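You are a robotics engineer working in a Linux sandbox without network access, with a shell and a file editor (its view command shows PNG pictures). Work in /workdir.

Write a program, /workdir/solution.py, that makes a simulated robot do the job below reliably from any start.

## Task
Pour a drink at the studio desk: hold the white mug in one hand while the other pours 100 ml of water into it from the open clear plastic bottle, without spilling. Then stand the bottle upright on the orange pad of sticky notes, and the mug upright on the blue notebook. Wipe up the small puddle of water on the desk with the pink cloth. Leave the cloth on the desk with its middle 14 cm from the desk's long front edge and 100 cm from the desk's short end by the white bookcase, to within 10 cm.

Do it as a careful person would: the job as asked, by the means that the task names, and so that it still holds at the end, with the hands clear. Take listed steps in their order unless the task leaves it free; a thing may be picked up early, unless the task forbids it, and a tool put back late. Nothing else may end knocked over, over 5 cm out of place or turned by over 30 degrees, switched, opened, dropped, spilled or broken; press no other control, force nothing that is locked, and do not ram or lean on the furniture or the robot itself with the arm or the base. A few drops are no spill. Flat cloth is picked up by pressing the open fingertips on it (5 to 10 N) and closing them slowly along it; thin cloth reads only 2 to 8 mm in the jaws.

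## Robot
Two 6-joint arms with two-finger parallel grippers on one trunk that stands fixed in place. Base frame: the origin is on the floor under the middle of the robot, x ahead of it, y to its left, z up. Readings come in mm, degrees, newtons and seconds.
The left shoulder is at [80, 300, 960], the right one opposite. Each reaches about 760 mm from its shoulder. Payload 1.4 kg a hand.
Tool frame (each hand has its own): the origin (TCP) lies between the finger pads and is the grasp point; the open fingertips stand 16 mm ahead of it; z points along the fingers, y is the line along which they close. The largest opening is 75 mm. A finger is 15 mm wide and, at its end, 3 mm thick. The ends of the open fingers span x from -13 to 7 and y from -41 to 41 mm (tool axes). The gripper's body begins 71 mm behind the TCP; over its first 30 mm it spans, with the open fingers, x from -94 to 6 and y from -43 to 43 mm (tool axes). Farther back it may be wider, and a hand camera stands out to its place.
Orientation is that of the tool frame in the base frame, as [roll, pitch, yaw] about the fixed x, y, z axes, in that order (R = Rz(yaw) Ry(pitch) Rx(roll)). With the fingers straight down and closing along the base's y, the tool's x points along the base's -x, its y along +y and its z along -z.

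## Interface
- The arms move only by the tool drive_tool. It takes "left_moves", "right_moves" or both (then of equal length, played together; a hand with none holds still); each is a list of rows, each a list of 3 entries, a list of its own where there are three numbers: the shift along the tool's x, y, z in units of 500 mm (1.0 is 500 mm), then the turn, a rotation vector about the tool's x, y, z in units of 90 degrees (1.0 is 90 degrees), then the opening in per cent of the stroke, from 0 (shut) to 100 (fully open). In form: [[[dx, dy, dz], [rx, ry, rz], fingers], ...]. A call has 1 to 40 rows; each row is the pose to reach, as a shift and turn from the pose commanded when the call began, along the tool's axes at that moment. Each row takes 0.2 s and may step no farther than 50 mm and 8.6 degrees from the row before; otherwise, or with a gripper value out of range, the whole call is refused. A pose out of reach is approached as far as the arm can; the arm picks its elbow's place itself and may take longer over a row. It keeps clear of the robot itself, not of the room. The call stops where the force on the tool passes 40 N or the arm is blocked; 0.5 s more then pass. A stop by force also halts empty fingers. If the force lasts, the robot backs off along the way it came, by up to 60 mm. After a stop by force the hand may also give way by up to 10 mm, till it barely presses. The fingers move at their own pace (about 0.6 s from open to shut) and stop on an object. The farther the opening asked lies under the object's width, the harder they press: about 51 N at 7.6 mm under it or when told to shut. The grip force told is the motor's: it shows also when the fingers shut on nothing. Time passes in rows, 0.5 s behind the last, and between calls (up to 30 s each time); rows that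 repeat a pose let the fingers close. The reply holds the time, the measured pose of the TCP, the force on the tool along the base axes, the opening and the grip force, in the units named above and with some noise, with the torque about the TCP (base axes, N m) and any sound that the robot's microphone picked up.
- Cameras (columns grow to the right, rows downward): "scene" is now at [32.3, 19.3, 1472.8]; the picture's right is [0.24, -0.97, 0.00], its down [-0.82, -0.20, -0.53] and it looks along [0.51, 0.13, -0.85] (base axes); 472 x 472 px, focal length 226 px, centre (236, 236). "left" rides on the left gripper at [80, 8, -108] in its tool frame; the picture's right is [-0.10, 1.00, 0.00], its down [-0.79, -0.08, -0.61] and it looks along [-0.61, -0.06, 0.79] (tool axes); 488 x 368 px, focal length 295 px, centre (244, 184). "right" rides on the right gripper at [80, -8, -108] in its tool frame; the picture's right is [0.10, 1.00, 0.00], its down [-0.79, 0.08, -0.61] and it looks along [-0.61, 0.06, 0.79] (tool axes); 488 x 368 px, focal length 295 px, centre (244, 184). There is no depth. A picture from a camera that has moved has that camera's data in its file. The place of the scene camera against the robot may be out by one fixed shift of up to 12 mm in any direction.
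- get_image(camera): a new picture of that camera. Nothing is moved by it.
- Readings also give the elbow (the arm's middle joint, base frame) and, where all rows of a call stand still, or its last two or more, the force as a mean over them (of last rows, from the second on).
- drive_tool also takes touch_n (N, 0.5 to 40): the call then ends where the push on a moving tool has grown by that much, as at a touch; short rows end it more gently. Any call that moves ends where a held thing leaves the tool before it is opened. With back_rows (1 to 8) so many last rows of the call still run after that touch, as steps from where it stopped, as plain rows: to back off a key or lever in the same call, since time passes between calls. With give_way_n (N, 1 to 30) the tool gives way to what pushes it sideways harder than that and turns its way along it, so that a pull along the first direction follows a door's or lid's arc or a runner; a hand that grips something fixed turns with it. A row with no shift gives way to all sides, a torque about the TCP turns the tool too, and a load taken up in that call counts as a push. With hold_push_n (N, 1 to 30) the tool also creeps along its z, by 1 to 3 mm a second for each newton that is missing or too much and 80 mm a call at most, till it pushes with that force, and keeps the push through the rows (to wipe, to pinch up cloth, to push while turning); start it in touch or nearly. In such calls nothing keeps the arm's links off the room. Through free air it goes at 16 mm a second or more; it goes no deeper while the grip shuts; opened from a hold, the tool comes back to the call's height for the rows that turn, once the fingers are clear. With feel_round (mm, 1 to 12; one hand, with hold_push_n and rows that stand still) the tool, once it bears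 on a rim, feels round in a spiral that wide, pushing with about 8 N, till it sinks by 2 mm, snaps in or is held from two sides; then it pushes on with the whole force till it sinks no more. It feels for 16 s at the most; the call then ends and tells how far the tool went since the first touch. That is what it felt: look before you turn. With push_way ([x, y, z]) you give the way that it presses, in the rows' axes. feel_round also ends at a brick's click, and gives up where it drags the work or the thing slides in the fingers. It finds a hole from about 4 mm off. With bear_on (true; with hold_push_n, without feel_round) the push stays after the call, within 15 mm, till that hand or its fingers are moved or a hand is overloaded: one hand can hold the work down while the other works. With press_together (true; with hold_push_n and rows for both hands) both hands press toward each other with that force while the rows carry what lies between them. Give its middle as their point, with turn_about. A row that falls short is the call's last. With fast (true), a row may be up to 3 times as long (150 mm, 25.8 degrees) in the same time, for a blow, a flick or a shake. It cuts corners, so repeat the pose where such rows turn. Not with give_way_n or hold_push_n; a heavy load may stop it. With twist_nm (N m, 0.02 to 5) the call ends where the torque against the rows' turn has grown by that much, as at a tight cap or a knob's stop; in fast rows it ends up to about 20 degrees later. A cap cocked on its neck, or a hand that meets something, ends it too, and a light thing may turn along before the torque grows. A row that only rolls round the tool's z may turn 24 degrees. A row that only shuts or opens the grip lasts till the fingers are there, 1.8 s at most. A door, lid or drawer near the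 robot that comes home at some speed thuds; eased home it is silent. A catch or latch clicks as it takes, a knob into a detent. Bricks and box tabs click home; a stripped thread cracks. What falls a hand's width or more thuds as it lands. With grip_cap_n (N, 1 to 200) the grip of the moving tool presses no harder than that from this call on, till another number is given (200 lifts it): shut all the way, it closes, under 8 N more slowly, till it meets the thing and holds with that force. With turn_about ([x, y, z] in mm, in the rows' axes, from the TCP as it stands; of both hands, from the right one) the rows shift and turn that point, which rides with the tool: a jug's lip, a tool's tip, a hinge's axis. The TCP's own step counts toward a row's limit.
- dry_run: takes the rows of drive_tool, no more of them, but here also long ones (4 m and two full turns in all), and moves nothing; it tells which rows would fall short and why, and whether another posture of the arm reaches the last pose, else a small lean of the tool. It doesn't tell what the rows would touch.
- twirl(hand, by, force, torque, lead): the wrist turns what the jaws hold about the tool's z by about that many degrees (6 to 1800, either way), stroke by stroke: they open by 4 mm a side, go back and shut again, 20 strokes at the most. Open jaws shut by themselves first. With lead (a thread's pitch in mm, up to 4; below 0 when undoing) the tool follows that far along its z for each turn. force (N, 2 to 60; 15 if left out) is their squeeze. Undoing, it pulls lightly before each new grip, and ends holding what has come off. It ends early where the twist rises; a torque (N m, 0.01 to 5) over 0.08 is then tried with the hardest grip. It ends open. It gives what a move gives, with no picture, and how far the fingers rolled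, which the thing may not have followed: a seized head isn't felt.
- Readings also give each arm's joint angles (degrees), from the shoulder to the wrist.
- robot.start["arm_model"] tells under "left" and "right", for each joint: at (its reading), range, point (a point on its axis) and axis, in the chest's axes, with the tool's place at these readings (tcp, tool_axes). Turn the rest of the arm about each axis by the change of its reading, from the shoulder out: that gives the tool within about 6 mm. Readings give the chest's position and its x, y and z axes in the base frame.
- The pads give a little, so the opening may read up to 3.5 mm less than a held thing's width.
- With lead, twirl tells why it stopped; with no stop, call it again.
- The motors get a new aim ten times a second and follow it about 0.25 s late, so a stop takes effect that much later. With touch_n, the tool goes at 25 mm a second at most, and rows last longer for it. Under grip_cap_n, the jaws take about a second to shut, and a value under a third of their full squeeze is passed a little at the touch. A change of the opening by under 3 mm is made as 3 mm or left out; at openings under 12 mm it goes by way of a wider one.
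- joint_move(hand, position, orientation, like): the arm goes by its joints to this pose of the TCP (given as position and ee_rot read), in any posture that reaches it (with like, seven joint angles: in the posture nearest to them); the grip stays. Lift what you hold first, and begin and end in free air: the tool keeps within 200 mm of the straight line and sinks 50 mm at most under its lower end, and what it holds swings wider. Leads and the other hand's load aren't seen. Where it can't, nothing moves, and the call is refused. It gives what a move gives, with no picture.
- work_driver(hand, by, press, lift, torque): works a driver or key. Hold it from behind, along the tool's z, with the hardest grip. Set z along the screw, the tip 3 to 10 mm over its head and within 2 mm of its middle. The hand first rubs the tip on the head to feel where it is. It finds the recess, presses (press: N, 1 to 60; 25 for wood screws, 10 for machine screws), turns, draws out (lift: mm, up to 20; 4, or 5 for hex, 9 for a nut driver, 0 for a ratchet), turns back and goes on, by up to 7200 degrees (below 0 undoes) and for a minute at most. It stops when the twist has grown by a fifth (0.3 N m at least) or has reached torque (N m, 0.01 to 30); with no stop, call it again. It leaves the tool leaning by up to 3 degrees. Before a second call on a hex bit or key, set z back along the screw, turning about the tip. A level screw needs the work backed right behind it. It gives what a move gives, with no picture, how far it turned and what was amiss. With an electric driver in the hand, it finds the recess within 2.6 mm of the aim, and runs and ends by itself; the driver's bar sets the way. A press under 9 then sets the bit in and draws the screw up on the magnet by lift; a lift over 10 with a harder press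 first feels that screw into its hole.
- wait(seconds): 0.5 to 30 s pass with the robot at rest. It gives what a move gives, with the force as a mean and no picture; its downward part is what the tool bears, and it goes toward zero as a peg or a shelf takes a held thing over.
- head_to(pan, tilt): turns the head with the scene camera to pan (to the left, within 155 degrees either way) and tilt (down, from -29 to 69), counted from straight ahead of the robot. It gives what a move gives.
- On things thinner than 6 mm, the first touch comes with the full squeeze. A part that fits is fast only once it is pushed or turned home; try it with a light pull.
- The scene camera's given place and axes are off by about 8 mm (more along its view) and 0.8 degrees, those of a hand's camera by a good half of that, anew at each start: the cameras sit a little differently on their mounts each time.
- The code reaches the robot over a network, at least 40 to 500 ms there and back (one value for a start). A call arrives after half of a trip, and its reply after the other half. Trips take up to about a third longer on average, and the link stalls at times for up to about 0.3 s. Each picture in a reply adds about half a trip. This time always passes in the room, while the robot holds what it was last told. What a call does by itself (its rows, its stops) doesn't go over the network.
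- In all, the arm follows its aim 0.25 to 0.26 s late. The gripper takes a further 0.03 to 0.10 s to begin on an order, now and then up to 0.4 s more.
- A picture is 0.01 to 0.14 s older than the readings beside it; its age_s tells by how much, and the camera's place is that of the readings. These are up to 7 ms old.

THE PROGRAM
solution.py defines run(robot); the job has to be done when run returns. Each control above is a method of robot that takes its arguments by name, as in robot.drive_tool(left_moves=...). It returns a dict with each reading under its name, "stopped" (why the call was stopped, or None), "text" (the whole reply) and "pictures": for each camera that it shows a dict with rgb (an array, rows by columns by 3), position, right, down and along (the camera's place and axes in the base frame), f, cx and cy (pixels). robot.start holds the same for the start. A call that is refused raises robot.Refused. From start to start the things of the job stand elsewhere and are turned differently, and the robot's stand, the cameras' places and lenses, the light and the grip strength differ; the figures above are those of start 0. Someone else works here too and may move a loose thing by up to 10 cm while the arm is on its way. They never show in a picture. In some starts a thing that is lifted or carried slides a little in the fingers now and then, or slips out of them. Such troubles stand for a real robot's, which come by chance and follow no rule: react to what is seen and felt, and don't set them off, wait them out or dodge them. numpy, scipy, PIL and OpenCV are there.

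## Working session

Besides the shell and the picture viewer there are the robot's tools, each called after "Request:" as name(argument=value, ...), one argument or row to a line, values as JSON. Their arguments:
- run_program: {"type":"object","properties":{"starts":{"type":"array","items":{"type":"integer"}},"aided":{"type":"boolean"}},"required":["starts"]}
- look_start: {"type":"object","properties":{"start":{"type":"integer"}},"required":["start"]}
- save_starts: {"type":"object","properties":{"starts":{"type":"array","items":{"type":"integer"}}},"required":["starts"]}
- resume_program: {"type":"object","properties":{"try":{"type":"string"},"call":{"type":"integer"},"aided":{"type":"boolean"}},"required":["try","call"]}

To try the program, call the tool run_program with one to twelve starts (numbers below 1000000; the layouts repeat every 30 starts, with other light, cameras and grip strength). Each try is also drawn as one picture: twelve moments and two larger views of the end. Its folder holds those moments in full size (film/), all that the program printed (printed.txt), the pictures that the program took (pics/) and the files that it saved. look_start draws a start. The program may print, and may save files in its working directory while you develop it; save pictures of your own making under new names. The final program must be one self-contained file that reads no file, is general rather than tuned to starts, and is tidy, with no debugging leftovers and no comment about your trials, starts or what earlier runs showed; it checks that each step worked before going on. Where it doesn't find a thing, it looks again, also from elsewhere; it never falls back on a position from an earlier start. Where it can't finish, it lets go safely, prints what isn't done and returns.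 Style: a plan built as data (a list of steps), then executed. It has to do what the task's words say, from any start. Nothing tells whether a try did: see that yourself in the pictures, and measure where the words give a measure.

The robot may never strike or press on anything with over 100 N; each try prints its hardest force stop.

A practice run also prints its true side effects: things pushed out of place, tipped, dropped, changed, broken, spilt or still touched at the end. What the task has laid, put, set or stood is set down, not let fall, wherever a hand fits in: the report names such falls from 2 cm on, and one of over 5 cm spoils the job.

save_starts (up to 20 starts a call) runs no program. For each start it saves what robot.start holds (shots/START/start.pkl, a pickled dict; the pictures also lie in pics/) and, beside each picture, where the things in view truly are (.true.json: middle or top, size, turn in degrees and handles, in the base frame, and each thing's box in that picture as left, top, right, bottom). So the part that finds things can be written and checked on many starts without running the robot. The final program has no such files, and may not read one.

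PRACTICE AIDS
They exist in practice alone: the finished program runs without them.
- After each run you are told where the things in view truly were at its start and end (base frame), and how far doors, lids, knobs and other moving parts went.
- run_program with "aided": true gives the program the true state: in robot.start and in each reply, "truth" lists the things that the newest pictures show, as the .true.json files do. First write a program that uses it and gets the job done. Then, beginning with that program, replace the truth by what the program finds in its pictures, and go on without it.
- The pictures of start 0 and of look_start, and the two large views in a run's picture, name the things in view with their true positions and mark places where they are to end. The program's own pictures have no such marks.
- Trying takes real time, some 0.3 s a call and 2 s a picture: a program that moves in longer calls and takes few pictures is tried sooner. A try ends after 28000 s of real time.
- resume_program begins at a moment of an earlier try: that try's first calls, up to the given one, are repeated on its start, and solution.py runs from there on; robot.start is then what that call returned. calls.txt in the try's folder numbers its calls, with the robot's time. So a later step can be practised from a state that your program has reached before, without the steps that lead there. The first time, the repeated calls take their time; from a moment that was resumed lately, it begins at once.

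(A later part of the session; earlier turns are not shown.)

Request:
run_program(
  starts=[150,151,152,153,154,155,156,157,158,159,160,161],
)

```text
start 150: the program ran to its end; ended at 328 s after 231 calls; force stops 0; side effects: none; picture: runs/028_start150/film.png
truly, at the start (base frame, mm): mug middle [552.0, 83.0, 797.0], turned -36.0 degrees; water bottle middle [556.0, -87.0, 856.0], turned -129.0 degrees; sticky notes middle [677.0, -265.0, 755.0], turned -46.0 degrees; blue notebook middle [321.0, 206.0, 758.0], turned 178.0 degrees; pink microfibre cloth middle [481.0, 629.0, 756.0], its own corners [[393.0, 558.0, 752.0], [403.0, 554.0, 754.0], [404.0, 554.0, 757.0], [399.0, 569.0, 763.0]], 28% lying open; desk side leaf top [750.0, -198.0, 750.0], turned -45.0 degrees; notebook cover middle [321.0, 206.0, 767.0], turned to -0.0 degrees (shut 0.0, open 178.0); ratchet screwdriver middle [259.0, 434.0, 768.0], turned -123.0 degrees; battery charger middle [735.0, 127.0, 765.0], turned -45.0 degrees; knob controller middle [199.0, 654.0, 832.0], turned -46.0 degrees; controller stand middle [207.0, 656.0, 820.0], turned -45.0 degrees; marker pen middle [792.0, 297.0, 759.0], turned 43.0 degrees; lid middle [693.0, 28.0, 756.0], turned -45.0 degrees
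truly, at the end (base frame, mm): mug middle [316.0, 193.0, 815.0], turned -114.0 degrees; water bottle middle [677.0, -265.0, 866.0], turned -149.0 degrees; sticky notes middle [677.0, -265.0, 755.0], turned -46.0 degrees; blue notebook middle [321.0, 206.0, 758.0], turned 179.0 degrees; pink microfibre cloth middle [494.0, 67.0, 768.0], its own corners [[405.0, 19.0, 751.0], [407.0, 33.0, 755.0], [408.0, 29.0, 760.0], [407.0, 52.0, 769.0]], 18% lying open; desk side leaf top [750.0, -198.0, 750.0], turned -45.0 degrees; ratchet screwdriver middle [259.0, 434.0, 768.0], turned -123.0 degrees; bit case lid middle [255.0, 516.0, 763.0], turned to -0.0 degrees (shut 0.0, open 150.0); bit case middle [255.0, 516.0, 756.0], turned -72.0 degrees; knob controller middle [199.0, 654.0, 832.0], turned -46.0 degrees; notebook cover middle [321.0, 206.0, 767.0], turned to -0.0 degrees (shut 0.0, open 178.0); controller cord middle [421.0, 715.0, 778.0]
truly, parts that move: notebook cover turns from 0 (shut) to 178 (open) degrees: -0 at the start, -0 to -0 on the way, -0 at the end; bit case lid turns from 0 (shut) to 150 (open) degrees: -0 at the start, -0 to -0 on the way, -0 at the end; charger switch slides from 0 (shut) to 10 (open) mm: 0 at the start, 0 to 0 on the way, 0 at the end; tape record key slides from 0 (shut) to 4 (open) mm: -0 at the start, -0 to -0 on the way, -0 at the end; tape play key slides from 0 (shut) to 4 (open) mm: -0 at the start, -0 to -0 on the way, -0 at the end; tape rewind key slides from 0 (shut) to 4 (open) mm: -0 at the start, -0 to -0 on the way, -0 at the end; tape stop key slides from 0 (shut) to 4 (open) mm: -0 at the start, -0 to -0 on the way, -0 at the end; sixteenth encoder knob turns from -140 (shut) to 140 (open) degrees: -0 at the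 start, -0 to -0 on the way, -0 at the end
Done; the mug holds about 99 ml.

start 151: the program ran to its end; ended at 361 s after 226 calls; force stops 0; side effects: none; picture: runs/028_start151/film.png
truly, at the start (base frame, mm): mug middle [532.0, 83.0, 797.0], turned 24.0 degrees; water bottle middle [683.0, -14.0, 856.0], turned 33.0 degrees; sticky notes middle [622.0, -123.0, 755.0], turned -169.0 degrees; blue notebook middle [358.0, 215.0, 758.0], turned -28.0 degrees; pink microfibre cloth middle [516.0, 664.0, 756.0], its own corners [[428.0, 594.0, 752.0], [438.0, 590.0, 754.0], [440.0, 589.0, 757.0], [434.0, 604.0, 763.0]], 28% lying open; desk side leaf top [785.0, -163.0, 750.0], turned -45.0 degrees; notebook cover middle [358.0, 215.0, 767.0], turned to -0.0 degrees (shut 0.0, open 178.0); ratchet screwdriver middle [295.0, 469.0, 768.0], turned -123.0 degrees; battery charger middle [771.0, 163.0, 765.0], turned -45.0 degrees; knob controller middle [234.0, 689.0, 832.0], turned -46.0 degrees; lid middle [728.0, 64.0, 756.0], turned -45.0 degrees; controller stand middle [242.0, 692.0, 820.0], turned -45.0 degrees
truly, at the end (base frame, mm): mug middle [368.0, 202.0, 815.0], turned -72.0 degrees; water bottle middle [629.0, -124.0, 866.0], turned 26.0 degrees; sticky notes middle [622.0, -123.0, 755.0], turned -169.0 degrees; blue notebook middle [358.0, 215.0, 758.0], turned -28.0 degrees; pink microfibre cloth middle [490.0, 111.0, 765.0], its own corners [[426.0, 35.0, 763.0], [433.0, 34.0, 768.0], [430.0, 34.0, 773.0], [419.0, 58.0, 782.0]], 18% lying open; desk side leaf top [785.0, -163.0, 750.0], turned -45.0 degrees; ratchet screwdriver middle [295.0, 469.0, 768.0], turned -123.0 degrees; bit case lid middle [290.0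, 551.0, 763.0], turned to -0.0 degrees (shut 0.0, open 150.0); bit case middle [290.0, 552.0, 756.0], turned -72.0 degrees; notebook cover middle [358.0, 215.0, 767.0], turned to -0.0 degrees (shut 0.0, open 178.0)
truly, parts that move: notebook cover turns from 0 (shut) to 178 (open) degrees: -0 at the start, -0 to -0 on the way, -0 at the end; bit case lid turns from 0 (shut) to 150 (open) degrees: -0 at the start, -0 to -0 on the way, -0 at the end; charger switch slides from 0 (shut) to 10 (open) mm: 0 at the start, 0 to 0 on the way, 0 at the end; tape record key slides from 0 (shut) to 4 (open) mm: -0 at the start, -0 to -0 on the way, -0 at the end; cassette lid turns from 0 (shut) to 100 (open) degrees: -0 at the start, -0 to -0 on the way, -0 at the end; sixteenth encoder knob turns from -140 (shut) to 140 (open) degrees: -0 at the start, -0 to -0 on the way, -0 at the end; twelfth encoder knob turns from -140 (shut) to 140 (open) degrees: -0 at the start, -0 to -0 on the way, -0 at the end; eighth encoder knob turns from -140 (shut) to 140 (open) degrees: -0 at the start, -0 to -0 on the way, -0 at the end
Done; the mug holds about 106 ml.

start 152: the program ran to its end; ended at 398 s after 233 calls; force stops 0; side effects: none; picture: runs/028_start152/film.png
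truly, at the start (base frame, mm): mug middle [477.0, 20.0, 797.0], turned -177.0 degrees; water bottle middle [633.0, -22.0, 856.0], turned 103.0 degrees; sticky notes middle [808.0, -196.0, 755.0], turned -164.0 degrees; blue notebook middle [331.0, 247.0, 758.0], turned 67.0 degrees; pink microfibre cloth middle [516.0, 664.0, 756.0], its own corners [[428.0, 594.0, 752.0], [438.0, 590.0, 754.0], [440.0, 589.0, 757.0], [434.0, 604.0, 763.0]], 28% lying open; desk side leaf top [785.0, -163.0, 750.0], turned -45.0 degrees; notebook cover middle [331.0, 247.0, 767.0], turned to -0.0 degrees (shut 0.0, open 178.0); ratchet screwdriver middle [295.0, 469.0, 768.0], turned -123.0 degrees; twelfth encoder knob middle [245.0, 648.0, 842.0], turned to -0.0 degrees (shut -140.0, open 140.0); battery charger middle [771.0, 163.0, 765.0], turned -45.0 degrees; third encoder knob middle [261.0, 697.0, 870.0], turned to -0.0 degrees (shut -140.0, open 140.0); knob controller middle [234.0, 689.0, 832.0], turned -46.0 degrees; lid middle [728.0, 64.0, 756.0], turned -45.0 degrees; controller stand middle [242.0, 692.0, 820.0], turned -45.0 degrees
truly, at the end (base frame, mm): mug middle [316.0, 238.0, 815.0], turned -154.0 degrees; water bottle middle [801.0, -196.0, 866.0], turned 85.0 degrees; sticky notes middle [808.0, -196.0, 755.0], turned -164.0 degrees; blue notebook middle [331.0, 247.0, 758.0], turned 67.0 degrees; pink microfibre cloth middle [513.0, 112.0, 769.0], its own corners [[429.0, 145.0, 751.0], [429.0, 67.0, 773.0], [428.0, 67.0, 778.0], [430.0, 84.0, 784.0]], 19% lying open; desk side leaf top [785.0, -163.0, 750.0], turned -45.0 degrees; ratchet screwdriver middle [295.0, 469.0, 768.0], turned -123.0 degrees; bit case lid middle [290.0, 551.0, 763.0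], turned to -0.0 degrees (shut 0.0, open 150.0); bit case middle [290.0, 552.0, 756.0], turned -72.0 degrees; notebook cover middle [331.0, 247.0, 767.0], turned to -0.0 degrees (shut 0.0, open 178.0); spare lead plug middle [435.0, 648.0, 753.0], turned 59.0 degrees; controller cord middle [457.0, 751.0, 778.0]
truly, parts that move: notebook cover turns from 0 (shut) to 178 (open) degrees: -0 at the start, -0 to -0 on the way, -0 at the end; twelfth encoder knob turns from -140 (shut) to 140 (open) degrees: -0 at the start, -0 to -0 on the way, -0 at the end; third encoder knob turns from -140 (shut) to 140 (open) degrees: -0 at the start, -0 to -0 on the way, -0 at the end; bit case lid turns from 0 (shut) to 150 (open) degrees: -0 at the start, -0 to -0 on the way, -0 at the end; sixteenth encoder knob turns from -140 (shut) to 140 (open) degrees: -0 at the start, -0 to -0 on the way, -0 at the end; send button slides from 0 (shut) to 2 (open) mm: -0 at the start, -0 to -0 on the way, -0 at the end; charger switch slides from 0 (shut) to 10 (open) mm: 0 at the start, 0 to 0 on the way, 0 at the end; tape record key slides from 0 (shut) to 4 (open) mm: -0 at the start, -0 to -0 on the way, -0 at the end
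Done; the mug holds about 101 ml.

start 153: the program ran to its end; ended at 379 s after 213 calls; force stops 0; side effects: none; picture: runs/028_start153/film.png
truly, at the start (base frame, mm): mug middle [518.0, 124.0, 797.0], turned 171.0 degrees; water bottle middle [627.0, -76.0, 856.0], turned 28.0 degrees; sticky notes middle [812.0, -173.0, 755.0], turned 68.0 degrees; blue notebook middle [346.0, 205.0, 758.0], turned -45.0 degrees; pink microfibre cloth middle [516.0, 594.0, 756.0], its own corners [[428.0, 523.0, 752.0], [438.0, 519.0, 754.0], [440.0, 519.0, 757.0], [434.0, 533.0, 763.0]], 28% lying open; desk side leaf top [785.0, -233.0, 750.0], turned -45.0 degrees; notebook cover middle [346.0, 205.0, 767.0], turned to -0.0 degrees (shut 0.0, open 178.0); ratchet screwdriver middle [295.0, 398.0, 768.0], turned -123.0 degrees; bit case lid middle [290.0, 481.0, 763.0], turned to -0.0 degrees (shut 0.0, open 150.0); knob controller middle [234.0, 618.0, 832.0], turned -46.0 degrees; controller stand middle [242.0, 621.0, 820.0], turned -45.0 degrees; battery charger middle [771.0, 92.0, 765.0], turned -45.0 degrees; marker pen middle [827.0, 262.0, 759.0], turned 43.0 degrees
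truly, at the end (base frame, mm): mug middle [326.0, 210.0, 815.0], turned 171.0 degrees; water bottle middle [807.0, -174.0, 866.0], turned 16.0 degrees; sticky notes middle [812.0, -173.0, 755.0], turned 68.0 degrees; blue notebook middle [346.0, 205.0, 758.0], turned -45.0 degrees; pink microfibre cloth middle [487.0, 49.0, 766.0], its own corners [[409.0, -5.0, 752.0], [398.0, 22.0, 751.0], [397.0, 24.0, 755.0], [402.0, 56.0, 760.0]], 20% lying open; desk side leaf top [785.0, -233.0, 750.0], turned -45.0 degrees; controller plug middle [308.0, 596.0, 856.0], turned 44.0 degrees; bit case lid middle [290.0, 481.0, 763.0], turned to -0.0 degrees (shut 0.0, open 150.0); ratchet screwdriver middle [295.0, 398.0, 768.0], turned -123.0 degrees; bit case middle [290.0, 481.0, 756.0], turned -72.0 degrees; knob controller middle [234.0, 618.0, 832.0], turned -46.0 degrees; controller stand middle [242.0, 621.0, 820.0], turned -45.0 degrees; spare lead plug middle [435.0, 579.0, 753.0], turned 63.0 degrees; notebook cover middle [346.0, 205.0, 767.0], turned to -0.0 degrees (shut 0.0, open 178.0)
truly, parts that move: notebook cover turns from 0 (shut) to 178 (open) degrees: -0 at the start, -0 to -0 on the way, -0 at the end; bit case lid turns from 0 (shut) to 150 (open) degrees: -0 at the start, -0 to -0 on the way, -0 at the end; delete key slides from 0 (shut) to 1 (open) mm: -0 at the start, -0 to -0 on the way, -0 at the end; enter key slides from 0 (shut) to 1 (open) mm: -0 at the start, -0 to -0 on the way, -0 at the end; second shift key slides from 0 (shut) to 1 (open) mm: -0 at the start, -0 to -0 on the way, -0 at the end; charger switch slides from 0 (shut) to 10 (open) mm: 0 at the start, 0 to 0 on the way, 0 at the end; fourth encoder knob turns from -140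 (shut) to 140 (open) degrees: -0 at the start, -0 to -0 on the way, -0 at the end; eighth encoder knob turns from -140 (shut) to 140 (open) degrees: -0 at the start, -0 to -0 on the way, -0 at the end
Done; the mug holds about 98 ml.

start 154: the program ran to its end; ended at 359 s after 237 calls; force stops 0; side effects: none; picture: runs/028_start154/film.png
truly, at the start (base frame, mm): mug middle [446.0, 24.0, 797.0], turned -40.0 degrees; water bottle middle [646.0, 8.0, 856.0], turned -154.0 degrees; sticky notes middle [769.0, -130.0, 755.0], turned -118.0 degrees; blue notebook middle [405.0, 238.0, 758.0], turned -47.0 degrees; pink microfibre cloth middle [551.0, 629.0, 756.0], its own corners [[463.0, 558.0, 752.0], [474.0, 554.0, 754.0], [475.0, 554.0, 757.0], [469.0, 569.0, 763.0]], 28% lying open; desk side leaf top [820.0, -198.0, 750.0], turned -45.0 degrees; notebook cover middle [405.0, 238.0, 767.0], turned to -0.0 degrees (shut 0.0, open 178.0); ratchet screwdriver middle [330.0, 434.0, 768.0], turned -123.0 degrees; bit case lid middle [325.0, 516.0, 763.0], turned to -0.0 degrees (shut 0.0, open 150.0); knob controller middle [270.0, 654.0, 832.0], turned -46.0 degrees; controller stand middle [278.0, 656.0, 820.0], turned -45.0 degrees
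truly, at the end (base frame, mm): mug middle [403.0, 225.0, 815.0], turned -105.0 degrees; water bottle middle [769.0, -128.0, 866.0], turned -168.0 degrees; sticky notes middle [770.0, -130.0, 755.0], turned -118.0 degrees; blue notebook middle [405.0, 238.0, 758.0], turned -47.0 degrees; pink microfibre cloth middle [524.0, 76.0, 768.0], its own corners [[442.0, 33.0, 751.0], [443.0, 43.0, 761.0], [446.0, 39.0, 764.0], [446.0, 55.0, 782.0]], 16% lying open; desk side leaf top [820.0, -198.0, 750.0], turned -45.0 degrees; ratchet screwdriver middle [330.0, 434.0, 768.0], turned -123.0 degrees; sixteenth encoder knob middle [265.0, 597.0, 828.0], turned to -0.0 degrees (shut -140.0, open 140.0); controller plug middle [344.0, 632.0, 856.0], turned 44.0 degrees; bit case lid middle [325.0, 516.0, 763.0], turned to -0.0 degrees (shut 0.0, open 150.0); bit case middle [325.0, 516.0, 756.0], turned -72.0 degrees; knob controller middle [270.0, 654.0, 832.0], turned -46.0 degrees; notebook cover middle [405.0, 238.0, 767.0], turned to -0.0 degrees (shut 0.0, open 178.0); controller stand middle [278.0, 656.0, 820.0], turned -45.0 degrees
truly, parts that move: notebook cover turns from 0 (shut) to 178 (open) degrees: -0 at the start, -0 to -0 on the way, -0 at the end; bit case lid turns from 0 (shut) to 150 (open) degrees: -0 at the start, -0 to -0 on the way, -0 at the end; enter key slides from 0 (shut) to 1 (open) mm: -0 at the start, -0 to -0 on the way, -0 at the end; delete key slides from 0 (shut) to 1 (open) mm: -0 at the start, -0 to -0 on the way, -0 at the end; second shift key slides from 0 (shut) to 1 (open) mm: -0 at the start, -0 to -0 on the way, -0 at the end; down key slides from 0 (shut) to 1 (open) mm: -0 at the start, -0 to -0 on the way, -0 at the end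; twelfth encoder knob turns from -140 (shut) to 140 (open) degrees: -0 at the start, -0 to -0 on the way, -0 at the end; eighth encoder knob turns from -140 (shut) to 140 (open) degrees: -0 at the start, -0 to -0 on the way, -0 at the end
Done; the mug holds about 99 ml.

start 155: the program ran to its end; ended at 320 s after 211 calls; force stops 0; side effects: none; picture: runs/028_start155/film.png
truly, at the start (base frame, mm): mug middle [394.0, -42.0, 797.0], turned -141.0 degrees; water bottle middle [581.0, -140.0, 856.0], turned -21.0 degrees; sticky notes middle [725.0, -317.0, 755.0], turned -109.0 degrees; blue notebook middle [289.0, 152.0, 758.0], turned 114.0 degrees; pink microfibre cloth middle [481.0, 558.0, 756.0], its own corners [[393.0, 487.0, 752.0], [403.0, 483.0, 754.0], [404.0, 483.0, 757.0], [399.0, 498.0, 763.0]], 28% lying open; desk side leaf top [750.0, -269.0, 750.0], turned -45.0 degrees; ratchet screwdriver middle [259.0, 363.0, 768.0], turned -123.0 degrees; notebook cover middle [289.0, 152.0, 767.0], turned to -0.0 degrees (shut 0.0, open 178.0); bit case lid middle [255.0, 445.0, 763.0], turned to -0.0 degrees (shut 0.0, open 150.0); bit case middle [255.0, 445.0, 756.0], turned -72.0 degrees; knob controller middle [199.0, 583.0, 832.0], turned -46.0 degrees; tenth encoder knob middle [175.0, 578.0, 842.0], turned to -0.0 degrees (shut -140.0, open 140.0); fourteenth encoder knob middle [159.0, 562.0, 828.0], turned to -0.0 degrees (shut -140.0, open 140.0); controller stand middle [207.0, 586.0, 820.0], turned -45.0 degrees; second encoder knob middle [208.0, 609.0, 870.0], turned to -0.0 degrees (shut -140.0, open 140.0); ninth encoder knob middle [158.0, 596.0, 842.0], turned to -0.0 degrees (shut -140.0, open 140.0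)
truly, at the end (base frame, mm): mug middle [280.0, 138.0, 815.0], turned -124.0 degrees; water bottle middle [723.0, -313.0, 866.0], turned -39.0 degrees; sticky notes middle [725.0, -317.0, 755.0], turned -109.0 degrees; blue notebook middle [289.0, 152.0, 758.0], turned 113.0 degrees; pink microfibre cloth middle [473.0, 16.0, 768.0], its own corners [[395.0, -44.0, 751.0], [385.0, -23.0, 753.0], [386.0, -28.0, 758.0], [384.0, -1.0, 763.0]], 18% lying open; desk side leaf top [750.0, -269.0, 750.0], turned -45.0 degrees; controller plug middle [273.0, 561.0, 856.0], turned 44.0 degrees; fourth encoder knob middle [243.0, 573.0, 870.0], turned to -0.0 degrees (shut -140.0, open 140.0); eighth encoder knob middle [226.0, 557.0, 856.0], turned to -0.0 degrees (shut -140.0, open 140.0); twelfth encoder knob middle [210.0, 542.0, 842.0], turned to -0.0 degrees (shut -140.0, open 140.0); bit case lid middle [255.0, 445.0, 763.0], turned to -0.0 degrees (shut 0.0, open 150.0); bit case middle [255.0, 445.0, 756.0], turned -72.0 degrees; knob controller middle [199.0, 583.0, 832.0], turned -46.0 degrees; ratchet screwdriver middle [259.0, 363.0, 768.0], turned -123.0 degrees; spare lead plug middle [399.0, 542.0, 753.0], turned 61.0 degrees; controller stand middle [207.0, 586.0, 820.0], turned -45.0 degrees
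truly, parts that move: notebook cover turns from 0 (shut) to 178 (open) degrees: -0 at the start, -0 to -0 on the way, -0 at the end; bit case lid turns from 0 (shut) to 150 (open) degrees: -0 at the start, -0 to -0 on the way, -0 at the end; tenth encoder knob turns from -140 (shut) to 140 (open) degrees: -0 at the start, -0 to -0 on the way, -0 at the end; fourteenth encoder knob turns from -140 (shut) to 140 (open) degrees: -0 at the start, -0 to -0 on the way, -0 at the end; second encoder knob turns from -140 (shut) to 140 (open) degrees: -0 at the start, -0 to -0 on the way, -0 at the end; ninth encoder knob turns from -140 (shut) to 140 (open) degrees: -0 at the start, -0 to -0 on the way, -0 at the end; first encoder knob turns from -140 (shut) to 140 (open) degrees: -0 at the start, -0 to -0 on the way, -0 at the end; fifth encoder knob turns from -140 (shut) to 140 (open) degrees: -0 at the start, -0 to -0 on the way, -0 at the end
Done; the mug holds about 98 ml.

start 156: the program ran to its end; ended at 399 s after 247 calls; force stops 0; side effects: none; picture: runs/028_start156/film.png
truly, at the start (base frame, mm): mug middle [545.0, 84.0, 797.0], turned -110.0 degrees; water bottle middle [733.0, -72.0, 856.0], turned -167.0 degrees; sticky notes middle [581.0, -77.0, 755.0], turned 20.0 degrees; blue notebook middle [401.0, 276.0, 758.0], turned -49.0 degrees; pink microfibre cloth middle [516.0, 664.0, 756.0], its own corners [[428.0, 594.0, 752.0], [438.0, 590.0, 754.0], [440.0, 589.0, 757.0], [434.0, 604.0, 763.0]], 28% lying open; desk side leaf top [785.0, -163.0, 750.0], turned -45.0 degrees; notebook cover middle [402.0, 276.0, 767.0], turned to -0.0 degrees (shut 0.0, open 178.0); ratchet screwdriver middle [295.0, 469.0, 768.0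], turned -123.0 degrees; battery charger middle [771.0, 163.0, 765.0], turned -45.0 degrees; knob controller middle [234.0, 689.0, 832.0], turned -46.0 degrees; lid middle [728.0, 64.0, 756.0], turned -45.0 degrees; controller stand middle [242.0, 692.0, 820.0], turned -45.0 degrees
truly, at the end (base frame, mm): mug middle [387.0, 271.0, 815.0], turned -143.0 degrees; water bottle middle [592.0, -75.0, 866.0], turned -169.0 degrees; sticky notes middle [581.0, -77.0, 755.0], turned 21.0 degrees; blue notebook middle [401.0, 276.0, 758.0], turned -49.0 degrees; pink microfibre cloth middle [487.0, 110.0, 770.0], its own corners [[420.0, 168.0, 751.0], [407.0, 82.0, 751.0], [402.0, 90.0, 755.0], [407.0, 109.0, 762.0]], 17% lying open; desk side leaf top [785.0, -163.0, 750.0], turned -45.0 degrees; ratchet screwdriver middle [295.0, 469.0, 768.0], turned -123.0 degrees; bit case lid middle [290.0, 551.0, 763.0], turned to -0.0 degrees (shut 0.0, open 150.0); bit case middle [290.0, 552.0, 756.0], turned -72.0 degrees; notebook cover middle [402.0, 276.0, 767.0], turned to -0.0 degrees (shut 0.0, open 178.0); spare lead plug middle [434.0, 649.0, 753.0], turned 62.0 degrees; controller stand middle [242.0, 692.0, 820.0], turned -45.0 degrees; controller cord middle [457.0, 751.0, 778.0]
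truly, parts that move: notebook cover turns from 0 (shut) to 178 (open) degrees: -0 at the start, -0 to -0 on the way, -0 at the end; bit case lid turns from 0 (shut) to 150 (open) degrees: -0 at the start, -0 to -0 on the way, -0 at the end; charger switch slides from 0 (shut) to 10 (open) mm: 0 at the start, 0 to 0 on the way, 0 at the end; send button slides from 0 (shut) to 2 (open) mm: -0 at the start, -0 to -0 on the way, -0 at the end; tape record key slides from 0 (shut) to 4 (open) mm: -0 at the start, -0 to -0 on the way, -0 at the end; tape rewind key slides from 0 (shut) to 4 (open) mm: -0 at the start, -0 to -0 on the way, -0 at the end; tape play key slides from 0 (shut) to 4 (open) mm: -0 at the start, -0 to -0 on the way, -0 at the end; sixteenth encoder knob turns from -140 (shut) to 140 (open) degrees: -0 at the start, -0 to -0 on the way, -0 at the end
Done; the mug holds about 105 ml.

start 157: the program ran to its end; ended at 401 s after 245 calls; force stops 0; side effects: none; picture: runs/028_start157/film.png
truly, at the start (base frame, mm): mug middle [582.0, 22.0, 797.0], turned -48.0 degrees; water bottle middle [637.0, -88.0, 856.0], turned -36.0 degrees; sticky notes middle [568.0, -217.0, 755.0], turned 47.0 degrees; blue notebook middle [276.0, 116.0, 758.0], turned 68.0 degrees; pink microfibre cloth middle [481.0, 558.0, 756.0], its own corners [[393.0, 487.0, 752.0], [403.0, 483.0, 754.0], [404.0, 483.0, 757.0], [399.0, 498.0, 763.0]], 28% lying open; desk side leaf top [750.0, -269.0, 750.0], turned -45.0 degrees; ratchet screwdriver middle [259.0, 363.0, 768.0], turned -123.0 degrees; bit case lid middle [255.0, 445.0, 763.0], turned to -0.0 degrees (shut 0.0, open 150.0); notebook cover middle [276.0, 116.0, 767.0],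 turned to -0.0 degrees (shut 0.0, open 178.0); knob controller middle [199.0, 583.0, 832.0], turned -46.0 degrees; controller stand middle [207.0, 586.0, 820.0], turned -45.0 degrees; lid middle [693.0, -42.0, 756.0], turned -45.0 degrees; marker pen middle [792.0, 226.0, 759.0], turned 43.0 degrees; battery charger middle [735.0, 57.0, 765.0], turned -45.0 degrees
truly, at the end (base frame, mm): mug middle [296.0, 127.0, 815.0], turned -114.0 degrees; water bottle middle [568.0, -217.0, 866.0], turned -43.0 degrees; sticky notes middle [569.0, -221.0, 755.0], turned 47.0 degrees; blue notebook middle [274.0, 117.0, 758.0], turned 69.0 degrees; pink microfibre cloth middle [494.0, 4.0, 768.0], its own corners [[409.0, -36.0, 751.0], [409.0, -43.0, 751.0], [405.0, -42.0, 753.0], [400.0, -21.0, 762.0]], 18% lying open; desk side leaf top [750.0, -269.0, 750.0], turned -45.0 degrees; controller plug middle [273.0, 561.0, 856.0], turned 44.0 degrees; fourth encoder knob middle [243.0, 573.0, 870.0], turned to -0.0 degrees (shut -140.0, open 140.0); bit case lid middle [255.0, 445.0, 763.0], turned to -0.0 degrees (shut 0.0, open 150.0); bit case middle [255.0, 445.0, 756.0], turned -72.0 degrees; knob controller middle [199.0, 583.0, 832.0], turned -46.0 degrees; ratchet screwdriver middle [259.0, 363.0, 768.0], turned -123.0 degrees; controller stand middle [207.0, 586.0, 820.0], turned -45.0 degrees; controller cord middle [421.0, 645.0, 778.0]; notebook cover middle [274.0, 117.0, 767.0], turned to -0.0 degrees (shut 0.0, open 178.0)
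truly, parts that move: bit case lid turns from 0 (shut) to 150 (open) degrees: -0 at the start, -0 to -0 on the way, -0 at the end; notebook cover turns from 0 (shut) to 178 (open) degrees: -0 at the start, -0 to -0 on the way, -0 at the end; delete key slides from 0 (shut) to 1 (open) mm: -0 at the start, -0 to -0 on the way, -0 at the end; enter key slides from 0 (shut) to 1 (open) mm: -0 at the start, -0 to -0 on the way, -0 at the end; second shift key slides from 0 (shut) to 1 (open) mm: -0 at the start, -0 to -0 on the way, -0 at the end; close bracket key slides from 0 (shut) to 1 (open) mm: -0 at the start, -0 to -0 on the way, -0 at the end; charger switch slides from 0 (shut) to 10 (open) mm: 0 at the start, 0 to 0 on the way, 0 at the end; fourth encoder knob turns from -140 (shut) to 140 (open) degrees: -0 at the start, -0 to -0 on the way, -0 at the end
stand the bottle on the pad: the left arm stopped: stopped in row 23 (left hand): the held thing left the tool; the commanded pose is now the measured one
Done; the mug holds about 100 ml.

start 158: the program ran to its end; ended at 316 s after 200 calls; force stops 0; side effects: none; picture: runs/028_start158/film.png
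truly, at the start (base frame, mm): mug middle [465.0, 79.0, 797.0], turned 57.0 degrees; water bottle middle [524.0, -46.0, 856.0], turned 80.0 degrees; sticky notes middle [645.0, -98.0, 755.0], turned 76.0 degrees; blue notebook middle [335.0, 235.0, 758.0], turned 16.0 degrees; pink microfibre cloth middle [481.0, 629.0, 756.0], its own corners [[393.0, 558.0, 752.0], [403.0, 554.0, 754.0], [404.0, 554.0, 757.0], [399.0, 569.0, 763.0]], 28% lying open; desk side leaf top [750.0, -198.0, 750.0], turned -45.0 degrees; notebook cover middle [335.0, 235.0, 767.0], turned to -0.0 degrees (shut 0.0, open 178.0); ratchet screwdriver middle [259.0, 434.0, 768.0], turned -123.0 degrees; battery charger middle [735.0, 127.0, 765.0], turned -45.0 degrees; knob controller middle [199.0, 654.0, 832.0], turned -46.0 degrees; charger switch middle [723.0, 83.0, 775.0], slid to 0.0 (shut 0.0, open 10.0); marker pen middle [792.0, 297.0, 759.0], turned 43.0 degrees; controller stand middle [207.0, 656.0, 820.0], turned -45.0 degrees; lid middle [693.0, 28.0, 756.0], turned -45.0 degrees; battery charger plug middle [787.0, 179.0, 760.0], turned -45.0 degrees
truly, at the end (base frame, mm): mug middle [326.0, 248.0, 815.0], turned 100.0 degrees; water bottle middle [641.0, -100.0, 866.0], turned 70.0 degrees; sticky notes middle [645.0, -98.0, 755.0], turned 76.0 degrees; blue notebook middle [335.0, 235.0, 758.0], turned 16.0 degrees; pink microfibre cloth middle [472.0, 66.0, 768.0], its own corners [[375.0, 32.0, 759.0], [391.0, 14.0, 756.0], [387.0, 13.0, 763.0], [387.0, 33.0, 777.0]], 16% lying open; desk side leaf top [750.0, -198.0, 750.0], turned -45.0 degrees; ratchet screwdriver middle [259.0, 434.0, 768.0], turned -123.0 degrees; bit case lid middle [255.0, 516.0, 763.0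], turned to -0.0 degrees (shut 0.0, open 150.0); bit case middle [255.0, 516.0, 756.0], turned -72.0 degrees; notebook cover middle [335.0, 235.0, 767.0], turned to -0.0 degrees (shut 0.0, open 178.0); knob controller middle [199.0, 654.0, 832.0], turned -46.0 degrees; controller cord middle [421.0, 715.0, 778.0]
truly, parts that move: notebook cover turns from 0 (shut) to 178 (open) degrees: -0 at the start, -0 to -0 on the way, -0 at the end; charger switch slides from 0 (shut) to 10 (open) mm: 0 at the start, 0 to 0 on the way, 0 at the end; bit case lid turns from 0 (shut) to 150 (open) degrees: -0 at the start, -0 to -0 on the way, -0 at the end; fourth encoder knob turns from -140 (shut) to 140 (open) degrees: -0 at the start, -0 to -0 on the way, -0 at the end; tape record key slides from 0 (shut) to 4 (open) mm: -0 at the start, -0 to -0 on the way, -0 at the end; tape play key slides from 0 (shut) to 4 (open) mm: -0 at the start, -0 to -0 on the way, -0 at the end; sixteenth encoder knob turns from -140 (shut) to 140 (open) degrees: -0 at the start, -0 to -0 on the way, -0 at the end; twelfth encoder knob turns from -140 (shut) to 140 (open) degrees: -0 at the start, -0 to -0 on the way, -0 at the end
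Done; the mug holds about 102 ml.

start 159: the program ran to its end; ended at 388 s after 265 calls; force stops 0; side effects: none; picture: runs/028_start159/film.png
truly, at the start (base frame, mm): mug middle [459.0, 45.0, 797.0], turned 175.0 degrees; water bottle middle [515.0, -80.0, 856.0], turned -81.0 degrees; sticky notes middle [629.0, -161.0, 755.0], turned 115.0 degrees; blue notebook middle [360.0, 181.0, 758.0], turned -51.0 degrees; pink microfibre cloth middle [481.0, 629.0, 756.0], its own corners [[393.0, 558.0, 752.0], [403.0, 554.0, 754.0], [404.0, 554.0, 757.0], [399.0, 569.0, 763.0]], 28% lying open; desk side leaf top [750.0, -198.0, 750.0], turned -45.0 degrees; notebook cover middle [361.0, 181.0, 767.0], turned to -0.0 degrees (shut 0.0, open 178.0); ratchet screwdriver middle [259.0, 434.0, 768.0], turned -123.0 degrees; battery charger middle [735.0, 127.0, 765.0], turned -45.0 degrees; charger switch middle [723.0, 83.0, 775.0], slid to 0.0 (shut 0.0, open 10.0); knob controller middle [199.0, 654.0, 832.0], turned -46.0 degrees; marker pen middle [792.0, 297.0, 759.0], turned 43.0 degrees; controller stand middle [207.0, 656.0, 820.0], turned -45.0 degrees; lid middle [693.0, 28.0, 756.0], turned -45.0 degrees
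truly, at the end (base frame, mm): mug middle [342.0, 180.0, 815.0], turned 179.0 degrees; water bottle middle [625.0, -160.0, 866.0], turned -91.0 degrees; sticky notes middle [629.0, -161.0, 755.0], turned 115.0 degrees; blue notebook middle [360.0, 181.0, 758.0], turned -51.0 degrees; pink microfibre cloth middle [465.0, 81.0, 769.0], its own corners [[395.0, 9.0, 761.0], [403.0, 8.0, 767.0], [400.0, 8.0, 772.0], [389.0, 34.0, 783.0]], 17% lying open; desk side leaf top [750.0, -198.0, 750.0], turned -45.0 degrees; ratchet screwdriver middle [259.0, 434.0, 768.0], turned -123.0 degrees; bit case lid middle [255.0, 516.0, 763.0], turned to -0.0 degrees (shut 0.0, open 150.0); bit case middle [255.0, 516.0, 756.0], turned -72.0 degrees; knob controller middle [199.0, 654.0, 832.0], turned -46.0 degrees; notebook cover middle [361.0, 181.0, 767.0], turned to -0.0 degrees (shut 0.0, open 178.0); controller cord middle [421.0, 715.0, 778.0]
truly, parts that move: notebook cover turns from 0 (shut) to 178 (open) degrees: -0 at the start, -0 to -0 on the way, -0 at the end; charger switch slides from 0 (shut) to 10 (open) mm: 0 at the start, 0 to 0 on the way, 0 at the end; bit case lid turns from 0 (shut) to 150 (open) degrees: -0 at the start, -0 to -0 on the way, -0 at the end; tape record key slides from 0 (shut) to 4 (open) mm: -0 at the start, -0 to -0 on the way, -0 at the end; tenth encoder knob turns from -140 (shut) to 140 (open) degrees: -0 at the start, -0 to -0 on the way, -0 at the end; fourteenth encoder knob turns from -140 (shut) to 140 (open) degrees: -0 at the start, -0 to -0 on the way, -0 at the end; ninth encoder knob turns from -140 (shut) to 140 (open) degrees: -0 at the start, -0 to -0 on the way, -0 at the end; thirteenth encoder knob turns from -140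 (shut) to 140 (open) degrees: -0 at the start, -0 to -0 on the way, -0 at the end
pour 100 ml into the mug: the mug is no longer where it was
Done; the mug holds about 102 ml.

start 160: the program ran to its end; ended at 442 s after 244 calls; force stops 0; side effects: none; picture: runs/028_start160/film.png
truly, at the start (base frame, mm): mug middle [454.0, -29.0, 797.0], turned -77.0 degrees; water bottle middle [583.0, -101.0, 856.0], turned 131.0 degrees; sticky notes middle [723.0, -123.0, 755.0], turned -50.0 degrees; blue notebook middle [347.0, 248.0, 758.0], turned -10.0 degrees; pink microfibre cloth middle [481.0, 629.0, 756.0], its own corners [[393.0, 558.0, 752.0], [403.0, 554.0, 754.0], [404.0, 554.0, 757.0], [399.0, 569.0, 763.0]], 28% lying open; desk side leaf top [750.0, -198.0, 750.0], turned -45.0 degrees; notebook cover middle [347.0, 248.0, 767.0], turned to -0.0 degrees (shut 0.0, open 178.0); ratchet screwdriver middle [259.0, 434.0, 768.0], turned -123.0 degrees; battery charger middle [735.0, 127.0, 765.0], turned -45.0 degrees; charger switch middle [723.0, 83.0, 775.0], slid to 0.0 (shut 0.0, open 10.0); knob controller middle [199.0, 654.0, 832.0], turned -46.0 degrees; marker pen middle [792.0, 297.0, 759.0], turned 43.0 degrees; tenth encoder knob middle [175.0, 649.0, 842.0], turned to -0.0 degrees (shut -140.0, open 140.0); controller stand middle [207.0, 656.0, 820.0], turned -45.0 degrees; lid middle [693.0, 28.0, 756.0], turned -45.0 degrees; second encoder knob middle [208.0, 680.0, 870.0], turned to -0.0 degrees (shut -140.0, open 140.0)
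truly, at the end (base frame, mm): mug middle [337.0, 239.0, 815.0], turned -113.0 degrees; water bottle middle [721.0, -124.0, 866.0], turned 125.0 degrees; sticky notes middle [723.0, -123.0, 755.0], turned -50.0 degrees; blue notebook middle [347.0, 248.0, 758.0], turned -10.0 degrees; pink microfibre cloth middle [485.0, 63.0, 769.0], its own corners [[404.0, 104.0, 751.0], [407.0, 100.0, 763.0], [405.0, 100.0, 769.0], [422.0, 113.0, 780.0]], 17% lying open; desk side leaf top [750.0, -198.0, 750.0], turned -45.0 degrees; ratchet screwdriver middle [259.0, 434.0, 768.0], turned -123.0 degrees; bit case lid middle [255.0, 516.0, 763.0], turned to -0.0 degrees (shut 0.0, open 150.0); bit case middle [255.0, 516.0, 756.0], turned -72.0 degrees; notebook cover middle [347.0, 248.0, 767.0], turned to -0.0 degrees (shut 0.0, open 178.0); spare lead plug middle [399.0, 613.0, 753.0], turned 61.0 degrees; controller stand middle [207.0, 656.0, 820.0], turned -45.0 degrees; controller cord middle [421.0, 715.0, 778.0]
truly, parts that move: notebook cover turns from 0 (shut) to 178 (open) degrees: -0 at the start, -0 to -0 on the way, -0 at the end; charger switch slides from 0 (shut) to 10 (open) mm: 0 at the start, 0 to 0 on the way, 0 at the end; tenth encoder knob turns from -140 (shut) to 140 (open) degrees: -0 at the start, -0 to -0 on the way, -0 at the end; second encoder knob turns from -140 (shut) to 140 (open) degrees: -0 at the start, -0 to -0 on the way, -0 at the end; first encoder knob turns from -140 (shut) to 140 (open) degrees: -0 at the start, -0 to -0 on the way, -0 at the end; ninth encoder knob turns from -140 (shut) to 140 (open) degrees: -0 at the start, -0 to -0 on the way, -0 at the end; bit case lid turns from 0 (shut) to 150 (open) degrees: -0 at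 the start, -0 to -0 on the way, -0 at the end; tape record key slides from 0 (shut) to 4 (open) mm: -0 at the start, -0 to -0 on the way, -0 at the end
Done; the mug holds about 102 ml.

start 161: the program ran to its end; ended at 339 s after 226 calls; force stops 0; side effects: none; picture: runs/028_start161/film.png
truly, at the start (base frame, mm): mug middle [400.0, 91.0, 797.0], turned 47.0 degrees; water bottle middle [547.0, 52.0, 856.0], turned 125.0 degrees; sticky notes middle [594.0, -33.0, 755.0], turned -53.0 degrees; blue notebook middle [343.0, 260.0, 758.0], turned -50.0 degrees; desk side leaf top [750.0, -127.0, 750.0], turned -45.0 degrees; notebook cover middle [343.0, 260.0, 767.0], turned to -0.0 degrees (shut 0.0, open 178.0); battery charger middle [735.0, 198.0, 765.0], turned -45.0 degrees; lid middle [693.0, 99.0, 756.0], turned -45.0 degrees; marker pen middle [792.0, 368.0, 759.0], turned 43.0 degrees; rechargeable cell middle [766.0, 118.0, 757.0], turned -59.0 degrees
truly, at the end (base frame, mm): mug middle [325.0, 270.0, 815.0], turned 102.0 degrees; water bottle middle [596.0, -34.0, 866.0], turned 115.0 degrees; sticky notes middle [594.0, -32.0, 755.0], turned -53.0 degrees; blue notebook middle [343.0, 260.0, 758.0], turned -50.0 degrees; pink microfibre cloth middle [480.0, 132.0, 767.0], its own corners [[402.0, 74.0, 761.0], [417.0, 63.0, 775.0], [414.0, 64.0, 783.0], [411.0, 85.0, 780.0]], 17% lying open; desk side leaf top [750.0, -127.0, 750.0], turned -45.0 degrees; ratchet screwdriver middle [259.0, 504.0, 768.0], turned -123.0 degrees; notebook cover middle [343.0, 260.0, 767.0], turned to -0.0 degrees (shut 0.0, open 178.0); bit case lid middle [255.0, 587.0, 763.0], turned to -0.0 degrees (shut 0.0, open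 150.0); bit case middle [255.0, 587.0, 756.0], turned -72.0 degrees; knob controller middle [199.0, 725.0, 832.0], turned -46.0 degrees; controller cord middle [421.0, 786.0, 778.0]
truly, parts that move: notebook cover turns from 0 (shut) to 178 (open) degrees: -0 at the start, -0 to -0 on the way, -0 at the end; bit case lid turns from 0 (shut) to 150 (open) degrees: -0 at the start, -0 to -0 on the way, -0 at the end; twelfth encoder knob turns from -140 (shut) to 140 (open) degrees: -0 at the start, -0 to -0 on the way, -0 at the end; eighth encoder knob turns from -140 (shut) to 140 (open) degrees: -0 at the start, -0 to -0 on the way, -0 at the end; sixteenth encoder knob turns from -140 (shut) to 140 (open) degrees: -0 at the start, -0 to -0 on the way, -0 at the end; fourth encoder knob turns from -140 (shut) to 140 (open) degrees: -0 at the start, -0 to -0 on the way, -0 at the end; eleventh encoder knob turns from -140 (shut) to 140 (open) degrees: -0 at the start, -0 to -0 on the way, -0 at the end; charger switch slides from 0 (shut) to 10 (open) mm: 0 at the start, 0 to 0 on the way, 0 at the end
Done; the mug holds about 107 ml.
```

View /workdir/runs/028_start157/film.png

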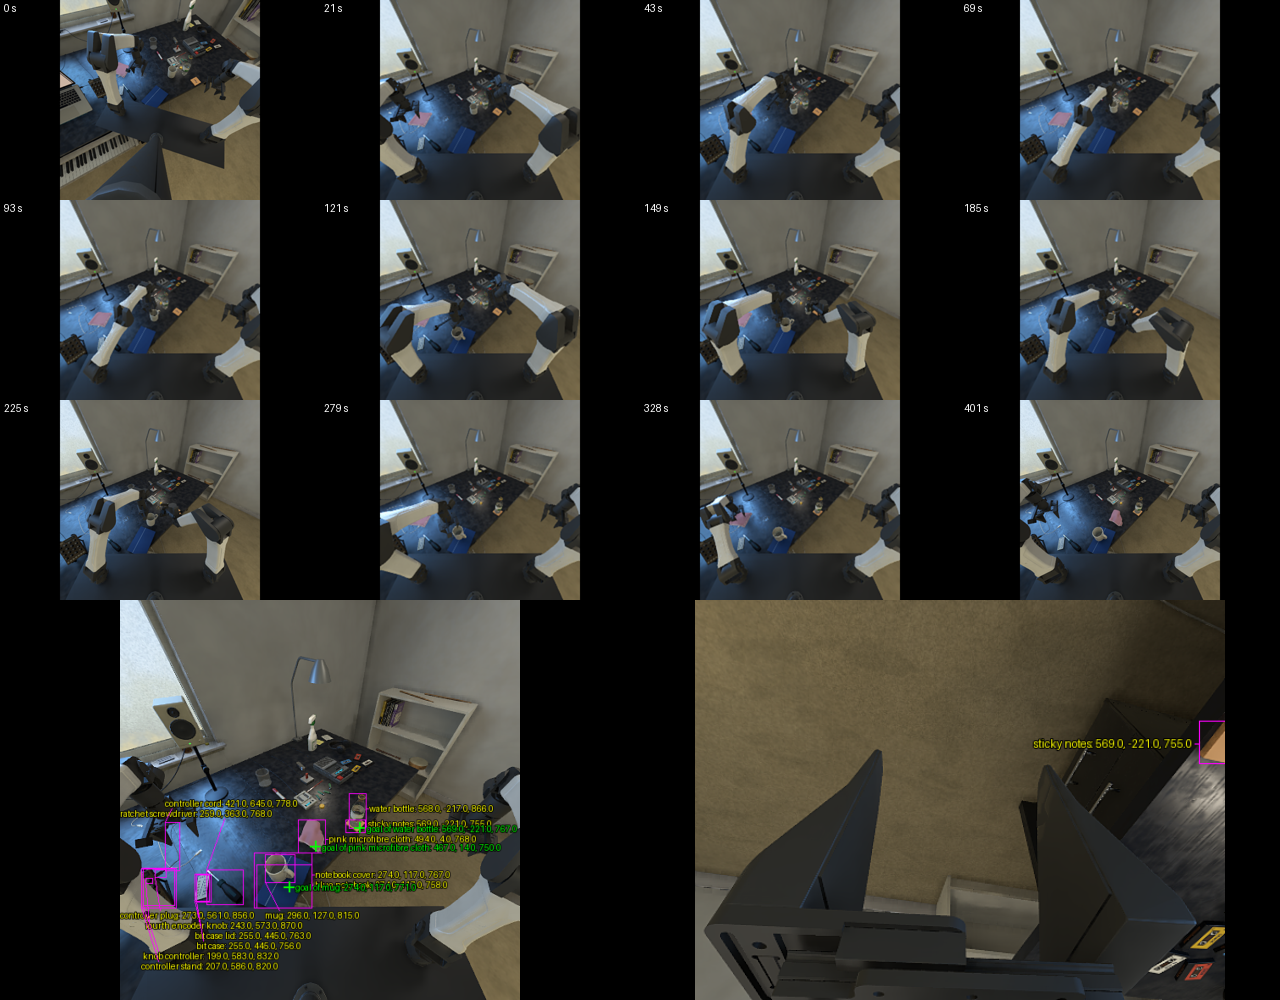

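View /workdir/runs/028_start159/film.png

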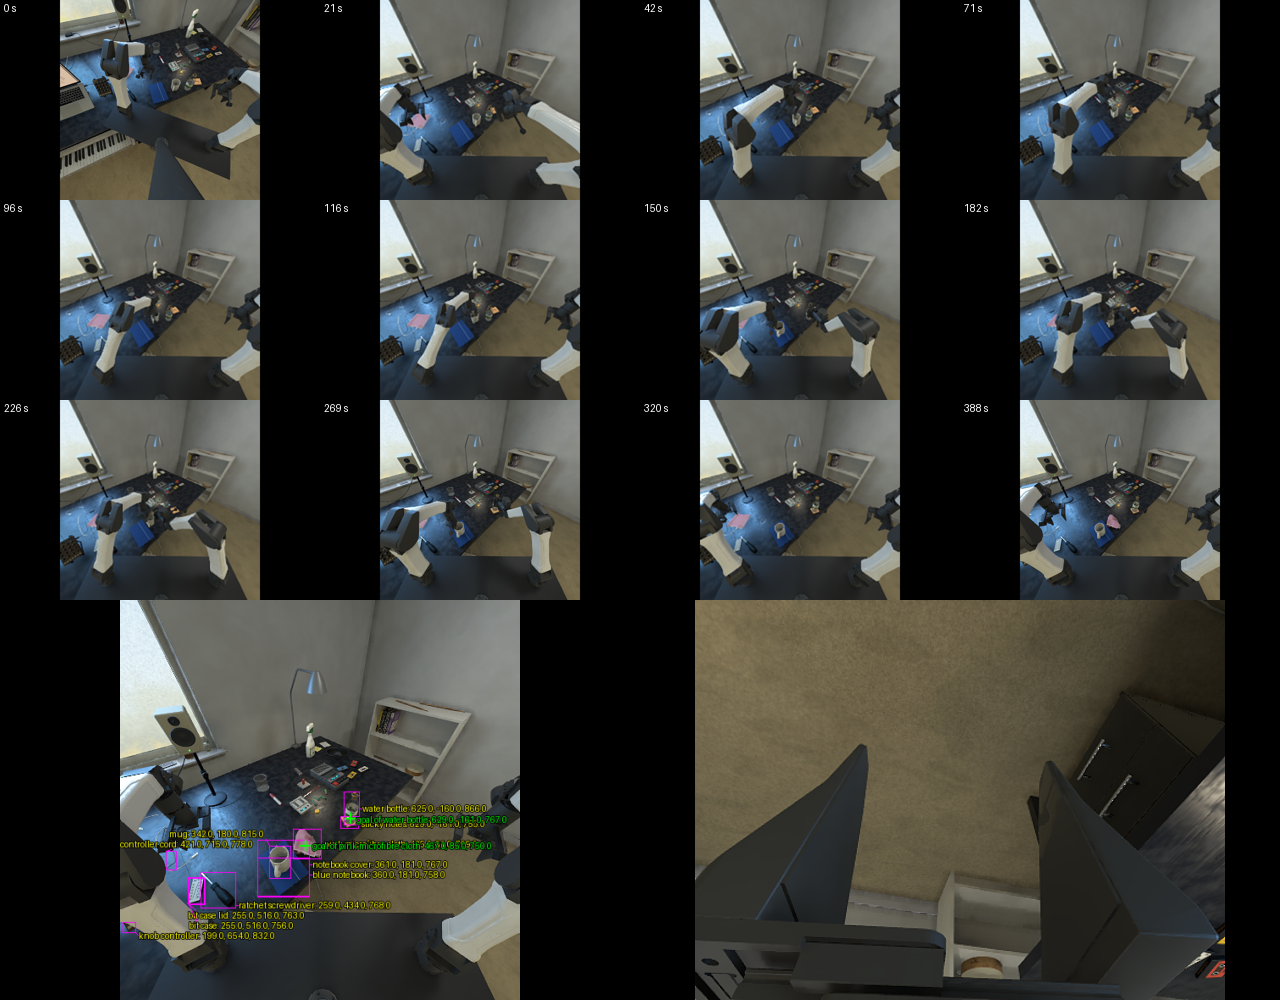

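```bash
cd /workdir && ls runs/028_start157 runs/028_start157/film && ls runs/028_start157/pics | wc -l
```

```text
runs/028_start157:
calls.txt
film
film.png
pics
printed.txt
solution.py

runs/028_start157/film:
00_0s.png
01_21s.png
02_43s.png
03_69s.png
04_93s.png
05_121s.png
06_149s.png
07_185s.png
08_225s.png
09_279s.png
10_328s.png
11_401s.png
168
```

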